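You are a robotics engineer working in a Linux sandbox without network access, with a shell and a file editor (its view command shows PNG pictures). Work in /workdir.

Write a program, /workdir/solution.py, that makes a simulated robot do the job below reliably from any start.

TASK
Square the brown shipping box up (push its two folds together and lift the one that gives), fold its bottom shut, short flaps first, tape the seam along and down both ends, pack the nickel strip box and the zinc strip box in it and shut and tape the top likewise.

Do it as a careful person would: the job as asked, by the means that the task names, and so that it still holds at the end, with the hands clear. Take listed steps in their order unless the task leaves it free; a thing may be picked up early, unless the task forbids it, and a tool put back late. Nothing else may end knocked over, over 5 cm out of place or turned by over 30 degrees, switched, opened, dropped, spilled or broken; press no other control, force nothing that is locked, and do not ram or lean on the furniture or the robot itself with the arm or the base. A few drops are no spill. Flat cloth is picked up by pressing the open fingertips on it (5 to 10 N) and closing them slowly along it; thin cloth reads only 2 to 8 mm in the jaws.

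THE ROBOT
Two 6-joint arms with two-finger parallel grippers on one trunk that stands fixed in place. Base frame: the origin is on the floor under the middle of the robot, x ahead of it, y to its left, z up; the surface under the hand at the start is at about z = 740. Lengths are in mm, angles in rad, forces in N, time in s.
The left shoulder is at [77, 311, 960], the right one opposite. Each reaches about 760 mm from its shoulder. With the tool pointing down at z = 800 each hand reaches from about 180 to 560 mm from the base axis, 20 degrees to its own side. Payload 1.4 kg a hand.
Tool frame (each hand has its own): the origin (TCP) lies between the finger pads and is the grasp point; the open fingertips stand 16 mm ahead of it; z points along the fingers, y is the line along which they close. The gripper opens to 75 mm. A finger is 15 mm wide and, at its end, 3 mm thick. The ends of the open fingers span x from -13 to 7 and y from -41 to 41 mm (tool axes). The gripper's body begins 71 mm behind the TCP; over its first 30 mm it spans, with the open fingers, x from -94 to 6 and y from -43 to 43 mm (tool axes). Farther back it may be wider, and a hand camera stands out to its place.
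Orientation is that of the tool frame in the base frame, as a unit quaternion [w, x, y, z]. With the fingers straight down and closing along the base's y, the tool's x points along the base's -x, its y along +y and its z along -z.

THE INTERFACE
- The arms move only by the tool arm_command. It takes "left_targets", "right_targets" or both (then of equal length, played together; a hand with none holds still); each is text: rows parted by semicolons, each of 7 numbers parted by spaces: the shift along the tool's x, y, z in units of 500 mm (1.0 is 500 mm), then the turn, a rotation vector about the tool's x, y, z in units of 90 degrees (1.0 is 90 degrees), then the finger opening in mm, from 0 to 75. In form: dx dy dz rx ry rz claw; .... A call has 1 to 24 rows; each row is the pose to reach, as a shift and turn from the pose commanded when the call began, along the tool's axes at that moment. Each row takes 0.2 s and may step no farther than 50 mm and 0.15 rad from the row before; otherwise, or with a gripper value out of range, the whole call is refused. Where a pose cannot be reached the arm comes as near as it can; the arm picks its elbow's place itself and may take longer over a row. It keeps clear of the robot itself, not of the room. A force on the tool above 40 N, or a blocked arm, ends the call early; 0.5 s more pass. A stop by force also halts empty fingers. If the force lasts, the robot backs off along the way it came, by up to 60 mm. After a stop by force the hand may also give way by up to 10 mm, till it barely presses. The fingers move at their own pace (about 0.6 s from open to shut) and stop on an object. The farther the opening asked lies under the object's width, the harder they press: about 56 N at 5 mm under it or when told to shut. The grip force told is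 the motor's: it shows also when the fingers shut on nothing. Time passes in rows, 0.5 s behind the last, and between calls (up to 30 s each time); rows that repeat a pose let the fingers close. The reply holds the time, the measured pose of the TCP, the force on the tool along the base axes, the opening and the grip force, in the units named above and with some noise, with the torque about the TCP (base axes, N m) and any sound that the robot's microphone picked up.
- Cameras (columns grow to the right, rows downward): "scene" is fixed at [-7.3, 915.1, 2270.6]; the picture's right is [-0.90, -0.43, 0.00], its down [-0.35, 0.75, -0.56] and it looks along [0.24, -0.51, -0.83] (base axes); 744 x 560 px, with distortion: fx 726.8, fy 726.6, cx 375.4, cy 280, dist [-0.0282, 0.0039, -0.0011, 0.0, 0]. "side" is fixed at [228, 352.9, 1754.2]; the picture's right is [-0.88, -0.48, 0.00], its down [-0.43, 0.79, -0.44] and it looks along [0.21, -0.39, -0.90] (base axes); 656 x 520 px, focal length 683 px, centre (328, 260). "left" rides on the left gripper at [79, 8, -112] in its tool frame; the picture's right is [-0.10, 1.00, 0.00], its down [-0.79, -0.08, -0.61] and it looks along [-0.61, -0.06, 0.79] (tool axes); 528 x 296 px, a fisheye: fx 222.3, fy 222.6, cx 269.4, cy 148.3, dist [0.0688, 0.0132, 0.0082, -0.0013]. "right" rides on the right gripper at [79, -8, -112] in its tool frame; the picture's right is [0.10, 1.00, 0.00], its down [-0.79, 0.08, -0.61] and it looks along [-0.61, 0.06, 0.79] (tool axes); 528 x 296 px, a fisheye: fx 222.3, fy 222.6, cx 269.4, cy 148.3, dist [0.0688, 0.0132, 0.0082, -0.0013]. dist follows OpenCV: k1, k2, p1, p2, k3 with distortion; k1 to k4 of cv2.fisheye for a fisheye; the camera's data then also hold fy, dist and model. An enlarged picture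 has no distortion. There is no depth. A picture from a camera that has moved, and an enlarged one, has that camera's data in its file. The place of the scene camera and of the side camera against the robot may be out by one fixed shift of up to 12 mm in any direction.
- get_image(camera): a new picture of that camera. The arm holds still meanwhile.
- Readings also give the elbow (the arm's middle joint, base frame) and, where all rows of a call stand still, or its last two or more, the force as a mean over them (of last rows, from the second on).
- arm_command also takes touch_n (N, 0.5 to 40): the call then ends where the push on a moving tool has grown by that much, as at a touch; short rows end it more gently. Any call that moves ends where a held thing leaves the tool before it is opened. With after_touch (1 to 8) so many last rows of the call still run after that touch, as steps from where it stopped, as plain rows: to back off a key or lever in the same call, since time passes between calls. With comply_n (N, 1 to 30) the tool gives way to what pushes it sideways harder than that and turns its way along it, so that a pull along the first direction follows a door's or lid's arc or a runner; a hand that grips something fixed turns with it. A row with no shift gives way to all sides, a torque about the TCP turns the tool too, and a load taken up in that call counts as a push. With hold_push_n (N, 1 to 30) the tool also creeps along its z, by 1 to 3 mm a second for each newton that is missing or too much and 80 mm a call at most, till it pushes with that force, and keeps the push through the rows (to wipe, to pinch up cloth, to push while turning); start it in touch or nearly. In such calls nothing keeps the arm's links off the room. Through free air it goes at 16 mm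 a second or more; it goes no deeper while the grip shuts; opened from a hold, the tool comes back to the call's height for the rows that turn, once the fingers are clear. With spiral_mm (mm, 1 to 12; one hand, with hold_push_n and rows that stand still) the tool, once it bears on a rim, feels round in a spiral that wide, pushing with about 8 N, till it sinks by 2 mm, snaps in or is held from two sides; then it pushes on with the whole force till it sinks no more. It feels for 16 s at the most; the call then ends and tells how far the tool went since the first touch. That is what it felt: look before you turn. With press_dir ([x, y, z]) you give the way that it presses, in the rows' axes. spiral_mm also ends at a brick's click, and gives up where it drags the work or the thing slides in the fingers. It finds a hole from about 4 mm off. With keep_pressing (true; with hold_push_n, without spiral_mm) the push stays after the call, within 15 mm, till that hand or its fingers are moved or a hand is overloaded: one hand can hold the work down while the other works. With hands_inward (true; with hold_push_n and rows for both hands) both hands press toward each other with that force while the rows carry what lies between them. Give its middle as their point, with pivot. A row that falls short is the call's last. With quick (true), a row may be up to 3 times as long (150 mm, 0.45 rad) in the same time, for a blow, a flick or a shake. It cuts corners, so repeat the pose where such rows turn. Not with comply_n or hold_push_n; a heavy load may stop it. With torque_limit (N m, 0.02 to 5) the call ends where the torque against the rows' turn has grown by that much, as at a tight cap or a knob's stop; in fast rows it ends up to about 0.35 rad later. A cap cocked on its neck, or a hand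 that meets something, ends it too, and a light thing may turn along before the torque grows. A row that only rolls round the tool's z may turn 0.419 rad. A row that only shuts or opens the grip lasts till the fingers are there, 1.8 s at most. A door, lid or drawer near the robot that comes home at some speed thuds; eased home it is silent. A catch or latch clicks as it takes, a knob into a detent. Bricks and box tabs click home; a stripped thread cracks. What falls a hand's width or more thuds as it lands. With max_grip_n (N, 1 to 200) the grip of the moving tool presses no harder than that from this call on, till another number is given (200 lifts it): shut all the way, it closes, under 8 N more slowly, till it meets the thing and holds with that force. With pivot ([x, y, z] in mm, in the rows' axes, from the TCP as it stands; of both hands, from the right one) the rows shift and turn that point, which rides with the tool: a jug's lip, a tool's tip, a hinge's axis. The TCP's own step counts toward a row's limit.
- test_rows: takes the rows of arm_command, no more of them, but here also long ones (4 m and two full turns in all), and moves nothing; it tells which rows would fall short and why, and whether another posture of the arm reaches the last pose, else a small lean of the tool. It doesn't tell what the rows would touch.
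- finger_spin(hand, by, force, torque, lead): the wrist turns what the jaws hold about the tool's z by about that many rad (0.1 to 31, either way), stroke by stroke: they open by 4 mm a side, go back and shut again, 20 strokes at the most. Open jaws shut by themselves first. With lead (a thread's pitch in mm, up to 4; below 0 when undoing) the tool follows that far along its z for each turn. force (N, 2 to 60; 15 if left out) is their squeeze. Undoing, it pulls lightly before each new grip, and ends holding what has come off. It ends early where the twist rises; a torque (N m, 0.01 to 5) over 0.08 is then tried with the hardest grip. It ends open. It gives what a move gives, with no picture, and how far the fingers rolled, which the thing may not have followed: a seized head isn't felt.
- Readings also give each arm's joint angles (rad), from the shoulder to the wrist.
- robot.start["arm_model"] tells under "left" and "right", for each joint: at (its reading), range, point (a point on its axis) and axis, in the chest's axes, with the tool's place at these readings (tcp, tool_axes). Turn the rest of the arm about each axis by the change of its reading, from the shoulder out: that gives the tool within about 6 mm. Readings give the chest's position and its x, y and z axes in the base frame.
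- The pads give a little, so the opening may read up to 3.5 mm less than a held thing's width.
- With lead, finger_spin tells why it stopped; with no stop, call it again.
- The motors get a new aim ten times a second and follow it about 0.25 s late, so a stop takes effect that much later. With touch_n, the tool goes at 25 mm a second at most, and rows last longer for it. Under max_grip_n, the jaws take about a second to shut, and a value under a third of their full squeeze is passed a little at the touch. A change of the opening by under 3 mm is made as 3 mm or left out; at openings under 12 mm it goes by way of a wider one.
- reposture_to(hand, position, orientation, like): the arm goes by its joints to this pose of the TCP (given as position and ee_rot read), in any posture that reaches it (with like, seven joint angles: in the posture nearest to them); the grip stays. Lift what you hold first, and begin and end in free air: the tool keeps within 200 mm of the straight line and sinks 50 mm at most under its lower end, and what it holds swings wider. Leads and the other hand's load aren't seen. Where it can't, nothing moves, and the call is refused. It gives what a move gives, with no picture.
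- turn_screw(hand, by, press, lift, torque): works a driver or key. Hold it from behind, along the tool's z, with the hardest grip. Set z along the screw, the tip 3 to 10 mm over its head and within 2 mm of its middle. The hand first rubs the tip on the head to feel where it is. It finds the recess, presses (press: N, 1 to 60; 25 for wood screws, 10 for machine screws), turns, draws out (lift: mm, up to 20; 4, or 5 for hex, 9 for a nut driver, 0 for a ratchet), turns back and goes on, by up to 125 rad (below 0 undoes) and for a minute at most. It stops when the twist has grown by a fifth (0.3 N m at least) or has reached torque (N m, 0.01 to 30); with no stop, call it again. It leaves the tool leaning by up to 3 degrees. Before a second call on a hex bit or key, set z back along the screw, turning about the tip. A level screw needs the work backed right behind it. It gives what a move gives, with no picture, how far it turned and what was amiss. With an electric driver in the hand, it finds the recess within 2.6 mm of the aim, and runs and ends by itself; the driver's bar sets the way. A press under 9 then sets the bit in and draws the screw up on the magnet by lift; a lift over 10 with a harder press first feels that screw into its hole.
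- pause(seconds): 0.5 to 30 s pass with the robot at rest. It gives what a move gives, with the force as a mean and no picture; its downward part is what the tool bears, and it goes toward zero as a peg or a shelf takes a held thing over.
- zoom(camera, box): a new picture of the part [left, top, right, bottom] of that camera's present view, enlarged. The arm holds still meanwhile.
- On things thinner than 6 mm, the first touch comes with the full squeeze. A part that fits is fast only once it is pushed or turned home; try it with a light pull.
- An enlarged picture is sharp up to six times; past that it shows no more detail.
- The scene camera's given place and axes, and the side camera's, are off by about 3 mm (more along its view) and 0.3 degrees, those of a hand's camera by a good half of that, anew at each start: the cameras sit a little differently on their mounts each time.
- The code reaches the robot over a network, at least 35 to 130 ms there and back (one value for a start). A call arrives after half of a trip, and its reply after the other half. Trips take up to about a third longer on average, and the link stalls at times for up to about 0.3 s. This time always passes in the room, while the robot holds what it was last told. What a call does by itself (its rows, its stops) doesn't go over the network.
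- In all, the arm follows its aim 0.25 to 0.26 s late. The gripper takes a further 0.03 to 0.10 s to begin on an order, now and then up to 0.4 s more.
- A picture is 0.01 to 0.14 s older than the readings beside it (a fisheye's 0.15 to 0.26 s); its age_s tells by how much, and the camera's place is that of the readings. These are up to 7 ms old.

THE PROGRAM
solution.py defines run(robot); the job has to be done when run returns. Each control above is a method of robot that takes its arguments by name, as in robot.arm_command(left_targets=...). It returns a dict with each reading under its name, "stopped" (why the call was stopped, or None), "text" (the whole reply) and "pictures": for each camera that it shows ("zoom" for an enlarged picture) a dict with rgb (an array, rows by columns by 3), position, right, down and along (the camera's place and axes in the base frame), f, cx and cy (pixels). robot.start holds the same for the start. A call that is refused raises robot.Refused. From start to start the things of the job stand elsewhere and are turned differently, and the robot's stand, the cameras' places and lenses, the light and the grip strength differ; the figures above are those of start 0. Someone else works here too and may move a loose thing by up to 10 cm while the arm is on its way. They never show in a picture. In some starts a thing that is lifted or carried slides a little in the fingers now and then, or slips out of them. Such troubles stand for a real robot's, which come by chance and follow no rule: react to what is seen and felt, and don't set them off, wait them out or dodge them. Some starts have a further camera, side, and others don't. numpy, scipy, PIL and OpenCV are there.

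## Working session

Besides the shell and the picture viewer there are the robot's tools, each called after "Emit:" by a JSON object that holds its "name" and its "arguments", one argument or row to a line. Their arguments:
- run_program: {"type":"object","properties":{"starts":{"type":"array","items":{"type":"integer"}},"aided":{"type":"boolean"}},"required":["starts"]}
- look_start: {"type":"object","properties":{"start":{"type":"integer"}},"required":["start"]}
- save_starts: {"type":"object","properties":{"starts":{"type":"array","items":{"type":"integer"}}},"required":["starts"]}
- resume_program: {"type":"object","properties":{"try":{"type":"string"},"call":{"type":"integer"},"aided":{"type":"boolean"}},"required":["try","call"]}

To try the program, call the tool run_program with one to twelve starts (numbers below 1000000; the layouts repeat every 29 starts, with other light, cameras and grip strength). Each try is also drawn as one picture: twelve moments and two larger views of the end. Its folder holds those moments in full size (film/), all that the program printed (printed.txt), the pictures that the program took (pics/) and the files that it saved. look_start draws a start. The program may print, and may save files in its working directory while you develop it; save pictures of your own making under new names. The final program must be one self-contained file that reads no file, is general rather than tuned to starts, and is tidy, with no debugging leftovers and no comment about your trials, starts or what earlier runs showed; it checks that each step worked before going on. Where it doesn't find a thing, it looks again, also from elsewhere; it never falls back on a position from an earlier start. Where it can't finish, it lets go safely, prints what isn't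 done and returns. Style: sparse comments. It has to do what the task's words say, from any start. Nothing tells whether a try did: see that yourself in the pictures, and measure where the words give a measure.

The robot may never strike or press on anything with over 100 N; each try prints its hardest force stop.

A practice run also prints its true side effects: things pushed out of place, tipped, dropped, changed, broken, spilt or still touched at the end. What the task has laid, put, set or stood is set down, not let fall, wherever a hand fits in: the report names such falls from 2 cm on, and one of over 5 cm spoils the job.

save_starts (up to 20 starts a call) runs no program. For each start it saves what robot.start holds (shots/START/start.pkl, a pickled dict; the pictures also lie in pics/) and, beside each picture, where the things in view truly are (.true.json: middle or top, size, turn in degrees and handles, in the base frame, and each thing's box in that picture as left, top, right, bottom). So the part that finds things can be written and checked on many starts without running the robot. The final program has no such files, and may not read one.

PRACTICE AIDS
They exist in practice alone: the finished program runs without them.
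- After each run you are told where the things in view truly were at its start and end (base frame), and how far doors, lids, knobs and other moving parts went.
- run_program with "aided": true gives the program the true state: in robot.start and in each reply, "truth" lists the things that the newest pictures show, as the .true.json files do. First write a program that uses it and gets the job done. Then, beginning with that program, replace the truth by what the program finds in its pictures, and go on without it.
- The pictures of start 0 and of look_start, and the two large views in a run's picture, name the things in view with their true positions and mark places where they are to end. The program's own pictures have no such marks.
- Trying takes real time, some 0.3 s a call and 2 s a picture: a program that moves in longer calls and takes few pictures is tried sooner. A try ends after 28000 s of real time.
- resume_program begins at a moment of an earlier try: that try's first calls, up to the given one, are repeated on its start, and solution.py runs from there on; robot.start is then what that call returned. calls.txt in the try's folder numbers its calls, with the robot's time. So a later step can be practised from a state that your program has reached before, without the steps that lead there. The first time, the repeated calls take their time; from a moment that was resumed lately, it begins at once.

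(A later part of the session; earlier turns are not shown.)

```bash
cd /workdir; cat src/c_see.py src/d_things.py
```

```text
# ---------------------------------------------------------------- seeing

# Each colour as a depth in u = log(R/G), v = log(B/G): positive inside.
COLOURS = {
    "card": lambda u, v: np.minimum(u - v - 0.35, 0.45 - u - v),
    "red": lambda u, v: np.minimum(u - 0.55, u + v - 0.4),
    "gun": lambda u, v: u - v - 0.9,
    "nickel": lambda u, v: np.minimum(v - u - 0.42, -0.17 - u),
    "zinc": lambda u, v: np.minimum(-0.55 - u - v, -0.25 - u),
    "table": lambda u, v: np.minimum(np.minimum(-0.1 - u - v, 0.5 + u + v), 0.3 - np.abs(u - v)),
}
CARD_CHROMA = vec(0.27, -0.33)
# Spreads of the six joint offsets, the base shift, and the camera's shift and turn on its mount.
HAND_ERROR = np.r_[rad([0.5, 0.7, 0.7, 2.5, 2.5, 2.5]), [0.8] * 3, [1.7] * 3, rad([0.17] * 3)]
HAND_PLAY = np.r_[rad([0.08, 0.12, 0.12, 0.3, 0.35, 0.3]), [0.5] * 3, [0.1] * 3, rad([0.03] * 3)]
FIXED_ERROR = np.r_[[0] * 9, [8] * 3, rad([0.3] * 3)]
FIXED_PLAY = FIXED_ERROR / 4
BLEED = 0.4  # px by which a colour may reach beyond its edge


class Eye:
    def __init__(self, name, arm=None):
        self.name, self.arm, self.mount_error, self.cast, self.mount = name, arm, np.zeros(6), np.zeros(2), None
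        self.play = HAND_PLAY if arm else FIXED_PLAY
        self.spread = np.diag(HAND_ERROR if arm else FIXED_ERROR)
        if arm:  # the readings are true near the middle of an arm's reach
            p, _, axes, points = arm.chain.links(arm.chain.solve(vec(300, 300 * arm.side, 800), DOWN)[0])
            self.spread[6:9, :6] = -np.cross(axes, p - points).T * HAND_ERROR[:6]

    @property
    def error(self):
        return np.r_[self.arm.error if self.arm else np.zeros(9), self.mount_error]

    @error.setter
    def error(self, values):
        self.mount_error = values[9:]
        if self.arm:
            self.arm.error = values[:9]


class View:
    def __init__(self, eye, picture, arms):
        self.eye, self.play, self.lens = eye, eye.play, {k: v for k, v in picture.items() if k != "rgb"}
        self.p, self.R = vec(*picture["position"]), aim(vec(*picture["along"]), vec(*picture["right"]))
        if eye.arm:
            self.joints = eye.arm.joints
            p, R = eye.arm.chain.pose(self.joints)
            self.mount = R.T @ (self.p - p), R.T @ self.R
            eye.mount = eye.mount or self.mount
        else:
            self.mount = self.p, self.R
        self.settle(eye.error)
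        rgb = cv2.GaussianBlur(picture["rgb"].astype(np.float32), (0, 0), 0.8) + 4
        self.chroma, self.light = np.log(rgb[..., ::2] / rgb[..., 1:2]), rgb.max(2)
        hidden = np.zeros(rgb.shape[:2], np.uint8)
        for arm in arms:
            for i, part in enumerate(arm.parts(arm.joints + arm.error[:6], arm.gap)):
                part = part[(part - self.p) @ self.R[:, 2] > 0.1 * norm(part - self.p, axis=1)]
                if len(part) > 2 and (arm is not eye.arm or i < 3):
                    cv2.fillConvexPoly(hidden, cv2.convexHull(np.int32(self.project(part))), 1)
        self.clear = (cv2.dilate(hidden, np.ones((7, 7))) == 0) & (cv2.erode(self.light, np.ones((3, 3))) > 14)

    def settle(self, error):
        """Sets the camera's pose for these errors; returns how it shifts and turns with each."""
        p, R, J = np.zeros(3), np.eye(3), np.zeros((6, 15))
        if self.eye.arm:
            p, R, axes, points = self.eye.arm.chain.links(self.joints + error[:6])
            J[:3, :6], J[3:, :6] = np.cross(axes, p + R @ self.mount[0] - points).T, axes.T
        J[:3, 6:9], J[:3, 9:12], J[3:, 12:] = np.eye(3), R, R
        self.p, self.R = p + error[6:9] + R @ (self.mount[0] + error[9:12]), R @ rot(error[12:]) @ self.mount[1]
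        return J

    def project(self, points):
        lens, local = self.lens, (points - self.p) @ self.R
        if lens.get("model") == "fisheye":
            r = norm(local[:, :2], axis=1) + 1e-9
            a = np.minimum(np.arctan2(r, local[:, 2]), 1.5)
            flat = local[:, :2] * (a * np.polyval([*lens["dist"][::-1], 1], a * a) / r)[:, None]
        else:
            k1, k2, p1, p2, k3 = lens.get("dist", np.zeros(5))
            x, y = np.clip(local[:, :2] / np.maximum(local[:, 2:], 1), -1.5, 1.5).T
            r = x * x + y * y
            gain = np.polyval([k3, k2, k1, 1], r) + 2 * p1 * y + 2 * p2 * x
            flat = np.c_[x * gain + p2 * r, y * gain + p1 * r]
        return flat * (lens["f"], lens.get("fy", lens["f"])) + (lens["cx"], lens["cy"])

    def depth(self, colour):
        """How far inside a colour each pixel is; NaN where the robot is in the way."""
        u, v = np.moveaxis(self.chroma - self.eye.cast, 2, 0)
        return np.where(self.clear, COLOURS[colour](u, v), np.nan).astype(np.float32)

    def outline(self, blocks, spacing):
        """Points on the silhouette of the blocks: block index, place in it, pixel and outward normal."""
        index, place, along = [], [], []
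        for i, j in product(range(len(blocks)), range(3)):
            n = int(2 * norm(blocks[i, j + 1]) / spacing + 0.5)
            for a, b, t in product((-1, 1), (-1, 1), (np.arange(n) + 0.5) / max(n, 1) * 2 - 1):
                index.append(i)
                place.append((1, *np.roll((t, a, b), j)))
                along.append(unit(blocks[i, j + 1]))
        index, place = np.array(index), np.array(place)
        points = np.einsum("nk,nkd->nd", place, blocks[index])
        rays = points - self.p
        out = np.cross(rays, along)
        out *= (0.3 * norm(rays, axis=1) / self.lens["f"] / (norm(out, axis=1) + 1e-9))[:, None]
        plus, minus = hits(self.p, rays + out, blocks), hits(self.p, rays - out, blocks)
        out *= np.where(plus, -1, 1)[:, None]
        keep = (plus != minus) & ~hits(self.p, rays + 10 * out, blocks)  # narrow slots show no clean edge
        points, out = points[keep], out[keep]
        pixels = self.project(points)
        tangent = self.project(points + np.array(along)[keep]) - pixels
        normal = tangent[:, ::-1] * (1, -1) / (norm(tangent, axis=1)[:, None] + 1e-9)
        normal *= np.sign(((self.project(points + out) - pixels) * normal).sum(1))[:, None]
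        return index[keep], place[keep], pixels, normal


def sample(image, pixels):
    if not pixels.size:
        return np.zeros(pixels.shape[:2])
    pixels = pixels.astype(np.float32)
    return cv2.remap(image, pixels[..., 0], pixels[..., 1], cv2.INTER_LINEAR, borderValue=np.nan)


def edge_offsets(depth, pixels, normals, reach):
    """Along each normal, how far off the colour ends; NaN where it doesn't, and whether it was in view."""
    t = np.arange(-reach - 2, reach + 3)
    d = sample(depth, pixels[:, None] + normals[:, None] * t[:, None])
    ends = (d[:, :-3] > 0) & (d[:, 1:-2] > 0) & (d[:, 2:-1] <= 0) & (d[:, 3:] <= 0)
    offsets = np.where(ends, t[1:-2] + d[:, 1:-2] / np.maximum(d[:, 1:-2] - d[:, 2:-1], 1e-6), np.inf)
    offsets = offsets[np.arange(len(d)), np.abs(offsets).argmin(1)]
    return np.where(np.isinf(offsets), np.nan, offsets), np.isfinite(d[:, reach:reach + 5]).all(1)


class Fit:
    """Fits a shape's silhouette to the edges of its colour in some views, with the play of each camera.

    `x` are the shape's parameters, `spread` how well they are known, `score` the share of the outline that fits.
    With `calibrate`, the errors of the arms and cameras are found along with them."""

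    def __init__(self, shape, x, spread, views, colour, calibrate=False, reaches=(24, 16, 10, 6, 4, 3, 3), spacing=9, start=None):
        x, spread, n = vec(*x), vec(*spread), len(x)
        eyes = list(dict.fromkeys(view.eye for view in views)) if calibrate else []
        size = n + 16 * len(views) + 15 * len(eyes)
        maps = np.zeros((len(views), 15, size))
        for i, view in enumerate(views):
            maps[i, :, n + 15 * i:n + 15 * i + 15] = np.diag(view.play)
            if calibrate:
                j = n + 16 * len(views) + 15 * eyes.index(view.eye)
                maps[i, :, j:j + 15] = view.eye.spread
        depths, z = [view.depth(colour) for view in views], np.zeros(size)
        z[:n] = 0 if start is None else (start - x) / spread
        for reach in reaches:
            now = x + z[:n] * spread
            blocks = shape(now)
            changes = np.array([shape(now + 0.01 * d) - blocks for d in np.diag(spread)]) * 100
            H, g, self.counts = np.eye(size), -z, []
            for bleed, (view, depth, A) in enumerate(zip(views, depths, maps), n + 15 * len(views)):
                twist = view.settle(A @ z + (0 if calibrate else view.eye.error)) @ A
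                index, place, pixels, normals = view.outline(blocks, spacing)
                offsets, shown = edge_offsets(depth, pixels + normals * BLEED * z[bleed], normals, reach)
                found = np.isfinite(offsets)
                self.counts.append(((np.abs(offsets[shown]) < 2).sum(), shown.sum()))
                index, place, pixels, normals, offsets = (a[found] for a in (index, place, pixels, normals, offsets))
                points = np.einsum("nk,nkd->nd", place, blocks[index])
                slope = np.stack([((view.project(points + d) - pixels) * normals).sum(1) for d in np.eye(3)], 1)
                J = -np.c_[slope, np.cross(points - view.p, slope)] @ twist
                J[:, :n], J[:, bleed] = np.einsum("nk,pnkd,nd->np", place, changes[:, index], slope), BLEED
                weight = 1 / (1 + (offsets * 4 / reach) ** 2) / (0.8 + reach / 8) ** 2
                H, g = H + (J.T * weight) @ J, g + (J.T * weight) @ offsets
            z = z + np.linalg.solve(H, g)
        self.x, self.spread = x + z[:n] * spread, np.sqrt(np.diag(np.linalg.inv(H))[:n]) * spread
        self.blocks = shape(self.x)
        self.matched, shown = np.sum(self.counts, axis=0)
        self.score = self.matched / max(shown, 15)
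        self.play = norm(z[n:n + 15 * len(views)].reshape(-1, 15), axis=1)
        self.errors = {eye: eye.spread @ e for eye, e in zip(eyes, z[size - 15 * len(eyes):].reshape(-1, 15))}
        for view in views:
            view.settle(view.eye.error)


CELL, MARGIN = 5, 60
GRID = np.stack(np.meshgrid(np.arange(0, 900, CELL), np.arange(-800, 600, CELL), indexing="ij"), 2)


def plan_view(views, colour, height):
    """How many of the views show a colour at each point of a level grid."""
    points = np.dstack([GRID, np.full(GRID.shape[:2], height)]).reshape(-1, 3)
    return sum(np.float32(sample(view.depth(colour), view.project(points).reshape(GRID.shape)) > 0) for view in views)


def best_place(points, images, yaws, near, within):
    """The place and turn on the grid at which the points, each on its image, gather most."""
    far, best = 1e4 * (norm(GRID - vec(*near), axis=2) > within), (-np.inf, None)
    for yaw in yaws:
        total = -far
        for (i, j), image in zip(np.round((points @ Rz(yaw).T)[:, :2] / CELL).astype(int) + MARGIN, images):
            total = total + image[i:i + GRID.shape[0], j:j + GRID.shape[1]]
        if total.max() > best[0]:
            best = total.max(), vec(*GRID.reshape(-1, 2)[total.argmax()], yaw)
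    return best[1]


def search(blocks, views, colour, yaws, near=(400, -100), within=480):
    """Where on the table most of a shape shows its colour."""
    pitch = norm(np.ptp(corners(blocks), axis=0)) / 14
    points = np.vstack([b[0] + np.array(list(product(*[np.linspace(-0.9, 0.9, 2 + int(2 * norm(h) / pitch))
                                                       for h in b[1:]]))) @ b[1:] for b in blocks])
    points = points[np.unique(np.round(points / pitch * 2), axis=0, return_index=True)[1]]
    heights = TABLE + np.round(points[:, 2] / 12) * 12
    votes = {z: np.pad(plan_view(views, colour, z) - plan_view(views, "table", z) / 2, MARGIN) for z in np.unique(heights)}
    return best_place(points, [votes[z] for z in heights], yaws, near, within)


def find_table(views, seed):
    """The table's bounds, and the place of the leaflet that hides its far part."""
    green = np.uint8(plan_view(views, "table", TABLE) > 1)
    solid = cv2.morphologyEx(green, cv2.MORPH_OPEN, np.ones((5, 5)))
    count, labels = cv2.connectedComponents(cv2.dilate(solid, np.ones((9, 9))))
    solid *= np.isin(labels, labels[norm(GRID - seed[:2], axis=2) < 260]).astype(np.uint8)
    rows, columns = np.flatnonzero(solid.sum(1) > 16), np.flatnonzero(solid.sum(0) > 16)
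    bounds = GRID[rows[[0, -1]], columns[[0, -1]]]
    rim = [(vec(0, y, 0), -X) for y in range(-200, 201, 10)] + [(vec(x, 210 * k, 0), Y * k) for x in range(10, 70, 10) for k in (-1, 1)]
    points = np.array([p + out * d for d in (6, 16, -6, -16) for p, out in rim])
    image = np.pad(np.float32(green), MARGIN)
    images = [image] * (2 * len(rim)) + [-2 * image] * (2 * len(rim))
    return bounds, best_place(points, images, range(-24, 25, 2), (620, bounds[:, 1].mean() + 80), 220)
# ---------------------------------------------------------------- the things

LONG, SHORT, CARD, FLAP = 200.0, 140.0, 3.5, 70.4
HINGE = (46.0, 42.0)  # of the long and short flaps, from the middle of the walls
FLAP_WIDTH = (195.0, 132.0)
FLAT = 2.3  # the shear of the flat box


def carton(shear=90, upper=(0, 0, 0, 0), lower=(0, 0, 0, 0)):
    """Walls and flaps about the middle of the box, x along the long walls; sides in the order -y, +x, +y, -x."""
    edges = [LONG * X, SHORT * vec(cos(shear), sin(shear), 0)]
    blocks = []
    for i in range(4):
        sign, kind = 1 if i < 2 else -1, i % 2
        along = unit(edges[kind]) * sign
        out = cross(along, Z)
        middle = edges[1 - kind] * (sign if kind else -sign) / 2 + out * CARD / 2
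        blocks.append([middle, edges[kind] / 2 + along, out * CARD / 2, Z * HINGE[kind]])
        for end, angle in ((1, upper[i]), (-1, lower[i])):
            tip = Z * end * cos(angle) - out * sin(angle)
            blocks.append([middle + Z * end * HINGE[kind] + tip * FLAP / 2, along * FLAP_WIDTH[kind] / 2,
                           cross(along, tip) * CARD / 2, tip * FLAP / 2])
    return np.array(blocks)


def lying(shear=FLAT):
    """The box on a long wall, its bottom towards -x; the origin is under the middle of that wall."""
    blocks = carton(shear)
    blocks[:, 0] += vec(cos(shear), sin(shear), 0) * SHORT / 2 + Y * CARD
    return blocks @ np.c_[-Y, Z, -X].T


def on_table(blocks, x):
    return placed(blocks, Rz(x[2]), vec(x[0], x[1], TABLE))


RISE = {"bottom": HINGE[0] + FLAP, "top": HINGE[0] + 1}
RIM = {end: TABLE + rise + HINGE[0] for end, rise in RISE.items()}


def box_shape(up, x):
    """The box with its "side", "bottom" or "top" up. x: place, turn, shear and the four upper flaps' angles."""
    if up == "side":
        return on_table(lying(*x[3:]), x)
    return on_table(placed(carton(x[3], x[4:], [90 * (up == "top")] * 4), np.eye(3), Z * RISE[up]), x)


def box_bulk(up, x):
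    """The box as an obstacle: filled up to its flaps' tips when it stands."""
    if up == "side":
        return box_shape(up, x)
    half = (RIM[up] - TABLE + FLAP * cos(min(x[4:]))) / 2
    return np.vstack([box_shape(up, x), on_table([block(half * Z, (LONG / 2, SHORT / 2, half))], x)])


def lies(x, shear=FLAT):
    return "side", np.r_[x[:3], shear]


def stands(up, x, short=0, long=0):
    return up, np.r_[x[:3], 90, long, short, long, short]


def flap_angle(x, direction):
    """How far the standing box's upper flap on that side is folded in."""
    return x[4 + round((heading(direction) - x[2]) / 90 + 1) % 4]


def disc(centre, radius, half, count=6):
    return [block(centre, (radius * cos(90 / count), radius * sin(90 / count), half), Rz(180 * i / count)) for i in range(count)]


STRIP = np.array([block((0, 0, 18), (50, 26, 18))])
# The gun as it lies, x towards its head: its red handle and hub, its handle and roll from close by, and all of it.
HANDLE = block((-88, -16.5, 29), (64, 10, 15))
GUN_RED = np.array([HANDLE, *disc((36, 9.5, 54.5), 36, 1)])
GUN_NEAR = np.array([block((-89, -16.5, 29), vec(64, 10.5, 15) - 3.5 * np.roll(cut, i)) for cut in ((0, 1, 1), (1, 0.3, 0.3))
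                     for i in range(3)] + disc((37, 9, 29), 54, 24, 12))
GUN = np.array([HANDLE, *disc((37, 9, 29), 54, 29)[::2], block((105, -42, 29), (50, 21, 29))])
ROLLER = vec(141.5, -50.5, 29)
# The leaflet's sloping face and what is behind it, from the middle of its foot.
LEAFLET = np.array([block(Ry(20) @ vec(40, 0, 141), (40, 212, 141), Ry(20))])
```

```bash
cd /workdir; cat src/e_look.py src/f_moves.py
```

```text
# ---------------------------------------------------------------- looking about

CAMERA = vec(79, 0, -112)
# Camera places and picture headings that between them show each joint's offset.
SURVEY = {"right": [((220, -300, 1080), 90), ((380, -100, 1080), 90), ((150, -200, 1160), 90),
                    ((150, -200, 1080), 270), ((300, -200, 1080), 270), ((380, -200, 1080), 300)],
          "left": [((300, 200, 1020), 60), ((380, 100, 1080), 60), ((220, 0, 1080), 60),
                   ((220, -100, 1080), 210), ((300, -100, 1080), 240), ((300, 100, 1080), 240)]}
STRIPS = ("nickel", "zinc")
LOOSE = {"gun": (GUN_RED, GUN, "red", 360), "nickel": (STRIP, STRIP, "nickel", 180), "zinc": (STRIP, STRIP, "zinc", 180)}


def viewpoint(place, target, up=180, gap=None):
    """The goal that puts the hand's camera at a place, with the target clear of the fingers."""
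    return Goal(place, aim(vec(*target) - place, vec(cos(up), sin(up), 0)) @ Ry(24), gap, at=CAMERA)


class Watcher(Arms):
    def __init__(self, robot):
        super().__init__(robot)
        self.eyes = {arm: Eye(arm.name, arm) for arm in self.both}
        self.eyes["scene"] = Eye("scene")
        self.places, self.up = {}, "side"
        self.obstacles["leaflet"] = [block((820, 0, 880), (270, 900, 140))]
        self.obstacles["box"] = [block((400, 0, TABLE), (900, 900, 80))]

    def look(self, who, hiding=None):
        eye = self.eyes[who]
        return View(eye, self.call("get_image", camera=eye.name)["pictures"][eye.name], hiding or self.both)

    def look_near(self, arm, hiding=None):
        """A view from the hand for measuring things against the hand itself."""
        view = self.look(arm, hiding)
        view.play, view.mount = 0 * view.play, view.eye.mount
        return view

    def look_from(self, arm, goal):
        self.travel(arm, goal, hold=2)
        return self.look(arm)

    def calibrate(self):
        """Learns the arms' and cameras' errors from many views of the flat carton; returns the views."""
        self.park()
        views = [self.look(who) for who in self.eyes]
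        x = search(lying(), views, "card", range(-90, 90, 6))
        target = box_shape("side", x)[:, 0].mean(0)
        views = []
        for arm in self.both:
            goals = [viewpoint(place, target, up) for place, up in SURVEY[arm.name]]
            views += [self.look_from(arm, goal) for goal in goals if arm.solve(goal)[1] > 0]
            views.append(self.look_from(arm, viewpoint((240, 330 * arm.side - 120, 1120), (430, 310 * arm.side - 140, TABLE))))
            self.park(arm)
        views.append(self.look("scene"))
        fit = Fit(partial(box_shape, "side"), x, (30, 30, 8), views, "card", calibrate=True)
        self.log("calibration", fit.x, fit.score, fit.play.max())
        if fit.score < 0.7 or fit.play.max() > 4.5 or any(good < 0.35 * shown for good, shown in fit.counts if shown > 80):
            raise Trouble("the views of the flat box do not agree")
        inside = corners(fit.blocks * vec(1, 0.8, 0.8, 0.8)[:, None])
        for eye, error in fit.errors.items():
            eye.error, samples = error, []
            for view in (view for view in views if view.eye is eye):
                view.settle(error)
                pixels = view.project(inside)[None]
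                samples.append(sample(view.chroma, pixels)[sample(view.depth("card"), pixels) > 0])
            if sum(map(len, samples)) > 20:
                eye.cast = np.median(np.vstack(samples), axis=0) - CARD_CHROMA
        for arm in self.both:
            arm.resync()
        self.places["box"] = facing(fit.x, views)
        return views

    def survey(self):
        views = self.calibrate()
        self.bounds, self.leaflet = find_table(views, self.places["box"])
        self.obstacles["leaflet"] = on_table(LEAFLET, self.leaflet)
        self.expect(lies(self.places["box"]))
        self.obstacles["box"] = box_shape(*self.expected[0])
        for name in LOOSE:
            self.note(name, self.fit_loose(name, views).x)

    def note(self, name, x):
        self.places[name] = x
        self.obstacles[name] = on_table(LOOSE[name][1], x)

    def gaze(self, arm, target, offsets):
        """A view of the target from the best of some offsets; their y is towards the arm's side."""
        goals = [viewpoint(target + vec(x, y * arm.side, z), target, 180 - turn * arm.side)
                 for x, y, z in offsets for turn in (0, 30, 60, -30)]
        return self.look_from(arm, best_of(goals, lambda goal: np.minimum(self.margins(arm, [goal]), 35)))

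    def fit_loose(self, name, views, x=None):
        shape, _, colour, period = LOOSE[name]
        if x is None:
            x = search(shape, views, colour, range(0, period, 6), (450, self.bounds[:, 1].mean()), 450)
        fit = Fit(lambda x: on_table(shape, x), x, (10, 10, 8), views, colour, reaches=(12, 8, 6, 4, 3, 3), spacing=5)
        fit.good = any(good > max(25, 0.55 * shown) for good, shown in (fit.counts[0], np.sum(fit.counts, axis=0)))
        self.log(name, fit.x, fit.score, fit.matched)
        return fit

    def find_loose(self, name):
        """Looks at the gun or a strip box from above; if it isn't there, looks for it from farther off."""
        arm = self.right if name == "gun" else self.left
        for height in (260, 380, 330):
            x = self.places[name]
            offsets = [(dx, dy, height) for dx in (-70, -140, 0, -210) for dy in (0, 80)]
            views = [self.gaze(arm, vec(x[0], x[1], TABLE + 25), offsets), self.look("scene")]
            fit = self.fit_loose(name, views, x)
            if not fit.good:
                fit = self.fit_loose(name, views)
            self.note(name, fit.x)
            if fit.good and norm(fit.x[:2] - x[:2]) < 60:
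                return fit.x
        raise Trouble("the %s was not found" % name)

    def expect(self, *states):
        """Names the states in which the box may be found next, the likeliest first."""
        self.expected = states

    def note_box(self, up, x):
        self.up, self.places["box"], self.obstacles["box"] = up, x, box_bulk(up, x)

    def fit_box(self, up, x, views):
        spread = (15, 15, 6, 0.3 if x[3] < 4 else 8) if up == "side" else (15, 15, 6, 3, 8, 8, 8, 8)
        fit = Fit(partial(box_shape, up), x, spread, views, "card")
        fit.up = up
        self.log("box", up, fit.x, fit.score, fit.matched)
        return fit

    def find_box(self):
        """Looks at the box from both sides; if it isn't as expected, searches and looks again from higher up."""
        def best(fits):
            return max(fits, key=lambda fit: fit.score - (fit.matched < 60))

        def likeliest(fits):
            return fits[0] if fits[0].score > best(fits).score - 0.04 and fits[0].matched >= 60 else best(fits)

        def searched(up, x):
            blocks = placed(box_shape(up, np.r_[0, 0, 0, x[3:]]), np.eye(3), -TABLE * Z)
            found = search(blocks, views, "card", x[2] + np.arange(-72, 73, 6), x[:2], 200)
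            return best(self.fit_box(up, np.r_[found[:2], turn, x[3:]], views) for turn in (found[2], x[2], x[2] - 25, x[2] + 25))

        up, x = self.expected[0]
        shut = up != "side" and x[4] > 45  # the angle of shut flaps shows best from low down
        for height, aside, least in ((RIM[up] + 105, 250, 0.68) if shut else (1120, 190, 0.68), (1170, 190, 0.58)):
            self.obstacles["box"] = np.vstack([box_bulk(*state) for state in self.expected])
            target = corners(box_shape(*self.expected[0])).mean(0)
            offsets = [(dx, aside + dy, height - target[2]) for dx in (-130, -190, -70) for dy in (0, 60)]
            views = [self.gaze(arm, target, offsets) for arm in self.both]
            self.park()
            views.append(self.look("scene"))
            fits = [self.fit_box(*state, views) for state in self.expected]
            if best(fits).score < 0.75:
                fits = [best([fit, searched(*state)]) for fit, state in zip(fits, self.expected)]
            fit = likeliest(fits)
            if fit.score > least and fit.matched >= 60:
                self.note_box(fit.up, fit.x)
                self.expect((fit.up, fit.x))
                return fit.x
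            states = [(up, np.r_[f.x[:3], x[3:]]) for f, (up, x) in zip(fits, self.expected)]
            self.expect(states.pop(fits.index(fit)), *states)
        raise Trouble("the box was not found as it should be")

    def refit_box(self, views, spread, reaches):
        x = self.places["box"]
        fit = Fit(lambda place: box_shape(self.up, np.r_[place, x[3:]]), x[:3], spread, views, "card", reaches=reaches)
        fit.x = np.r_[fit.x, x[3:]]
        return fit

    def confirm_box(self, *arms):
        """A last look before touching the box, to see that it is still where it was."""
        x = self.places["box"]
        fit = self.refit_box([self.look(who) for who in (*arms, "scene")], (4, 4, 2), (10, 6, 4, 3))
        self.log("confirm", (fit.x - x)[:3], fit.score, fit.counts)
        if fit.score < 0.45 or norm(fit.x[:2] - x[:2]) > 9:
            raise Trouble("the box has been moved")

    def watch_box(self):
        """Sees from the fixed camera whether the box has been dragged."""
        view = self.look("scene")
        view.play = 0 * view.play
        fit = self.refit_box([view], (5, 5, 1.2), (8, 6, 4, 3, 3))
        if fit.score > 0.45 and fit.matched > 30:
            self.places["box"] = fit.x

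    def contents(self, x):
        """The strip boxes that are seen in the open box, each with its place along it."""
        view = self.gaze(self.left, vec(*x[:2], TABLE + 40), [(dx, dy, 290) for dx in (0, -40) for dy in (0, 30)])
        found = {}
        for name in STRIPS:
            points = (GRID[plan_view([view], name, TABLE + 40) > 0] - x[:2]) @ Rz(x[2])[:2, :2]
            points = points[(np.abs(points) < (LONG / 2, SHORT / 2)).all(1)]
            self.log("contents", name, len(points))
            if len(points) > 10:
                found[name] = points[:, 0].mean()
        return found

    def log(self, *a):
        pass

    probe = trace = log


def facing(x, views):
    """The flat carton's place or its half turn, whichever has a dark slot between the upper flaps."""
    def slot(x):
        points = np.array([(along * k, across - 40, 9) for across in range(-12, 13, 2) for along in range(60, 110, 5) for k in (-1, 1)])
        points = points @ Rz(x[2]).T + (*x[:2], TABLE)
        total = 0
        for view in views:
            light = sample(np.where(view.clear, np.log(view.light), np.nan), view.project(points)[None]).reshape(13, -1)
            total += np.nansum(np.minimum(light[0], light[-1]) - light[4:9].min(0))
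        return total

    x = max(x, vec(*(x[:2] - 140 * Rz(x[2])[:2, 1]), x[2] + 180), key=slot)
    return vec(*x[:2], wrap(x[2]))


# ---------------------------------------------------------------- the hands' ways, each in the frame of its work

def from_local(x, p, height=TABLE):
    return Rz(x[2]) @ p + (x[0], x[1], height)


def to_local(x, p, height=TABLE):
    return Rz(-x[2]) @ (p - (x[0], x[1], height))


def framed(x, goals, height=TABLE):
    """Goals given about the place x = (x, y, turn), in the base frame."""
    if not isinstance(goals, Goal):
        return [framed(x, goal, height) for goal in goals]
    return goals.but(p=from_local(x, goals.p, height), R=Rz(x[2]) @ goals.R, force=Rz(x[2]) @ goals.force)


def backstop(z=3, push=0, press=0):
    return Goal((0, 111, z), Rx(-35) @ DOWN, 0, (0, -push, -press), (0, -2.5, 16))


def lifter(y, z, gap=7, force=(0, 0, 0)):
    return Goal((0, y, z), Rx(38) @ DOWN, gap, force, (0, gap / 2 + 2.5, 16))


def wall_push(shear):
    """The push that bends the folds, so that lifting one does not tip the box."""
    return min(18, 2.9 / sin(shear)) * np.clip((50 - shear) / 30, 0, 1)


def rising_wall(shear):
    """The lifting fingers on the wall that rises, a little under its fold."""
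    under, slope = np.clip((shear - 20) * 0.4, 0, 18), max(shear, 69)
    p = 135 * vec(-cos(shear), sin(shear)) - under * vec(-cos(slope), sin(slope)) - min(3, under / 3) * vec(sin(shear), cos(shear))
    return lifter(p[0] - 100, p[1] + 2, force=wall_push(shear) * Y)


def on_fold(shear, press=0, radius=135):
    return lifter(-100 - radius * cos(shear), 2 + radius * sin(shear), force=-press * Z)


def flap_fingers(dip):
    return aim(vec(cos(dip), 0, -sin(dip)), -Y)


def hook(tilt, dip, depth, gap, shift=(0, 0, 0)):
    """The lower finger under the upper long flap of the lying box, as that tilts about its far end."""
    p = vec(115.5, -15, 0) + Ry(tilt) @ vec(-231, 0, 143) + shift
    return Goal(p, flap_fingers(dip), gap, at=(0, gap / 2, 16 - depth))


HOOKING = [hook(0, 60, 0, 75, (-20, 0, 70)), hook(0, 55, 15, 75, (-15, 0, 0)), hook(0, 40, 48, 75, (-4, 0, -3)),
           *(hook(tilt, 40 - tilt, 50, gap) for tilt, gap in ((5, 60), (10, 45), (15, 28), (20, 12)))]


def raising(start, end):
    """From the hooked box at `start` until it stands at `end`, whose x lies along the short walls."""
    first = vec(*(start[:2] + Rz(start[2])[:2, 0] * 31), start[2])
    goals = []
    for tilt, lift in [(20, 12), *((tilt, 15) for tilt in range(30, 91, 10)), (90, -1)]:
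        p = Ry(tilt) @ vec(-115.5, -15, 71.5) + Z * (lift + 73 * cos(tilt) + 115.5 * sin(tilt))
        goals.append(framed(first + (end - first) * (tilt - 20) / 70, Goal(p, flap_fingers(tilt), 0, at=(0, 0, -34))))
    return goals + [goals[-1].but(65 * Z, gap=40, R=Rz(30) @ Ry(-14) @ Rz(-30) @ goals[-1].R)]


def on_flap(side, half, radius, angle, lean, force=0, back=0, pitch=0):
    """A fingertip on the flap that is hinged `half` to that side, folded in by `angle`."""
    out = Y * side
    along, normal = Z * cos(angle) - out * sin(angle), out * cos(angle) + Z * sin(angle)
    R = Rx(-side * lean) @ Ry(-pitch) @ DOWN
    return Goal(out * half - X * back + along * radius + normal * 3, R, 0, -force * normal, (0, 0, 14))


def on_short(side, radius, angle, force=0, lean=35):
    return on_flap(side, 102, radius, angle, lean, force, back=35).but(-4 * Z)


def on_long(side, radius, angle, force=0):
    return on_flap(side, 72, radius, angle, 45, force, pitch=10)


def round_long(side, turn, pitch, bend=0):
    """The jaws round a long flap that is bent out by an angle."""
    R = Rx(-side * bend)
    return Goal(72 * side * Y + R @ Z * 25, R @ Rz(turn) @ Ry(-pitch) @ DOWN, 50, at=(0, 0, 0))


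def holding(x, y, z, press=0):
    """The left fingertip on the shut flaps, leaning far out of the gun's way."""
    return Goal((x, y, z + 2), Rx(-55) @ DOWN, 0, -press * Z, (0, -2.5, 15))


def pinching(side, x, z, half, squeeze=0):
    return Goal((x, side * half, z), Rx(-side * 45) @ Ry(-10) @ DOWN, 0, -side * squeeze * Y, (0, -side * 2.5, 15))


def on_strip(turn, pitch=0, along=0, roll=0):
    return framed((0, 0, turn), Goal((along, 0, 31), Rx(roll) @ Ry(-pitch) @ DOWN, 75, at=(0, 0, 0)), 0)


def on_handle(lean):
    return Goal(ROLLER + (-195, 33.5, -6), Ry(-lean) @ DOWN, 75, at=(0, 0, 0))


HALF_RUN, BEND = 99.0, 17.0
CORNER = HALF_RUN + np.pi / 2 * BEND
FIRST, LAST = -CORNER - 42, CORNER + 37


def track(way):
    """The roller's middle, the normal into the box and the tangent, `way` from mid-seam towards -x."""
    turn = np.sign(way) * np.clip((abs(way) - HALF_RUN) / BEND, 0, np.pi / 2)
    normal, tangent = vec(np.sin(turn), 0, -np.cos(turn)), vec(-np.cos(turn), 0, -np.sin(turn))
    beyond = np.sign(way) * max(abs(way) - CORNER, 0)
    return vec(-np.clip(way, -HALF_RUN, HALF_RUN), 0, -3) - BEND * normal + beyond * tangent, normal, tangent


def way_of(p):
    along, up = abs(p[0]) - HALF_RUN, p[2] + 3
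    if along <= 0 and up > -4:
        return -p[0]
    return -np.sign(p[0]) * (CORNER - up if up <= 0 else HALF_RUN + BEND * np.arctan2(along, up))


def gun_turn(slope):
    """The gun's axes with its handle raised by `slope` from the way it goes."""
    return np.c_[vec(cos(slope), 0, -sin(slope)), vec(sin(slope), 0, cos(slope)), -Y]


def taping(grip, way, out=0, steer=0, slope=None):
    """The hand that holds the gun by `grip`, with the roller on its track or `out` from it."""
    p, normal, _ = track(way)
    slope = slope or np.interp(way, [-CORNER - 45, -CORNER, -90, 0, 95], [79, 73, 68, 54, 40])
    return Goal(p - out * normal, rot(-normal * rad(steer)) @ gun_turn(slope) @ grip.R, 0, at=roller_in(grip))


def roller_in(grip):
    return grip.R.T @ (ROLLER - grip.p)


def slid(grip, x):
    """The grip after the held thing has shifted by x[:3] and turned by x[3:] degrees about it."""
    R = rot(-rad(x[3:]))
    return grip.but(p=grip.p - R @ x[:3], R=R @ grip.R)


def carried(blocks, grip, p, R):
    return placed(blocks, R @ grip.R.T, p - R @ grip.R.T @ grip.p)


def in_hand(blocks, grip):
    return (corners(blocks) - grip.tcp) @ grip.R
```

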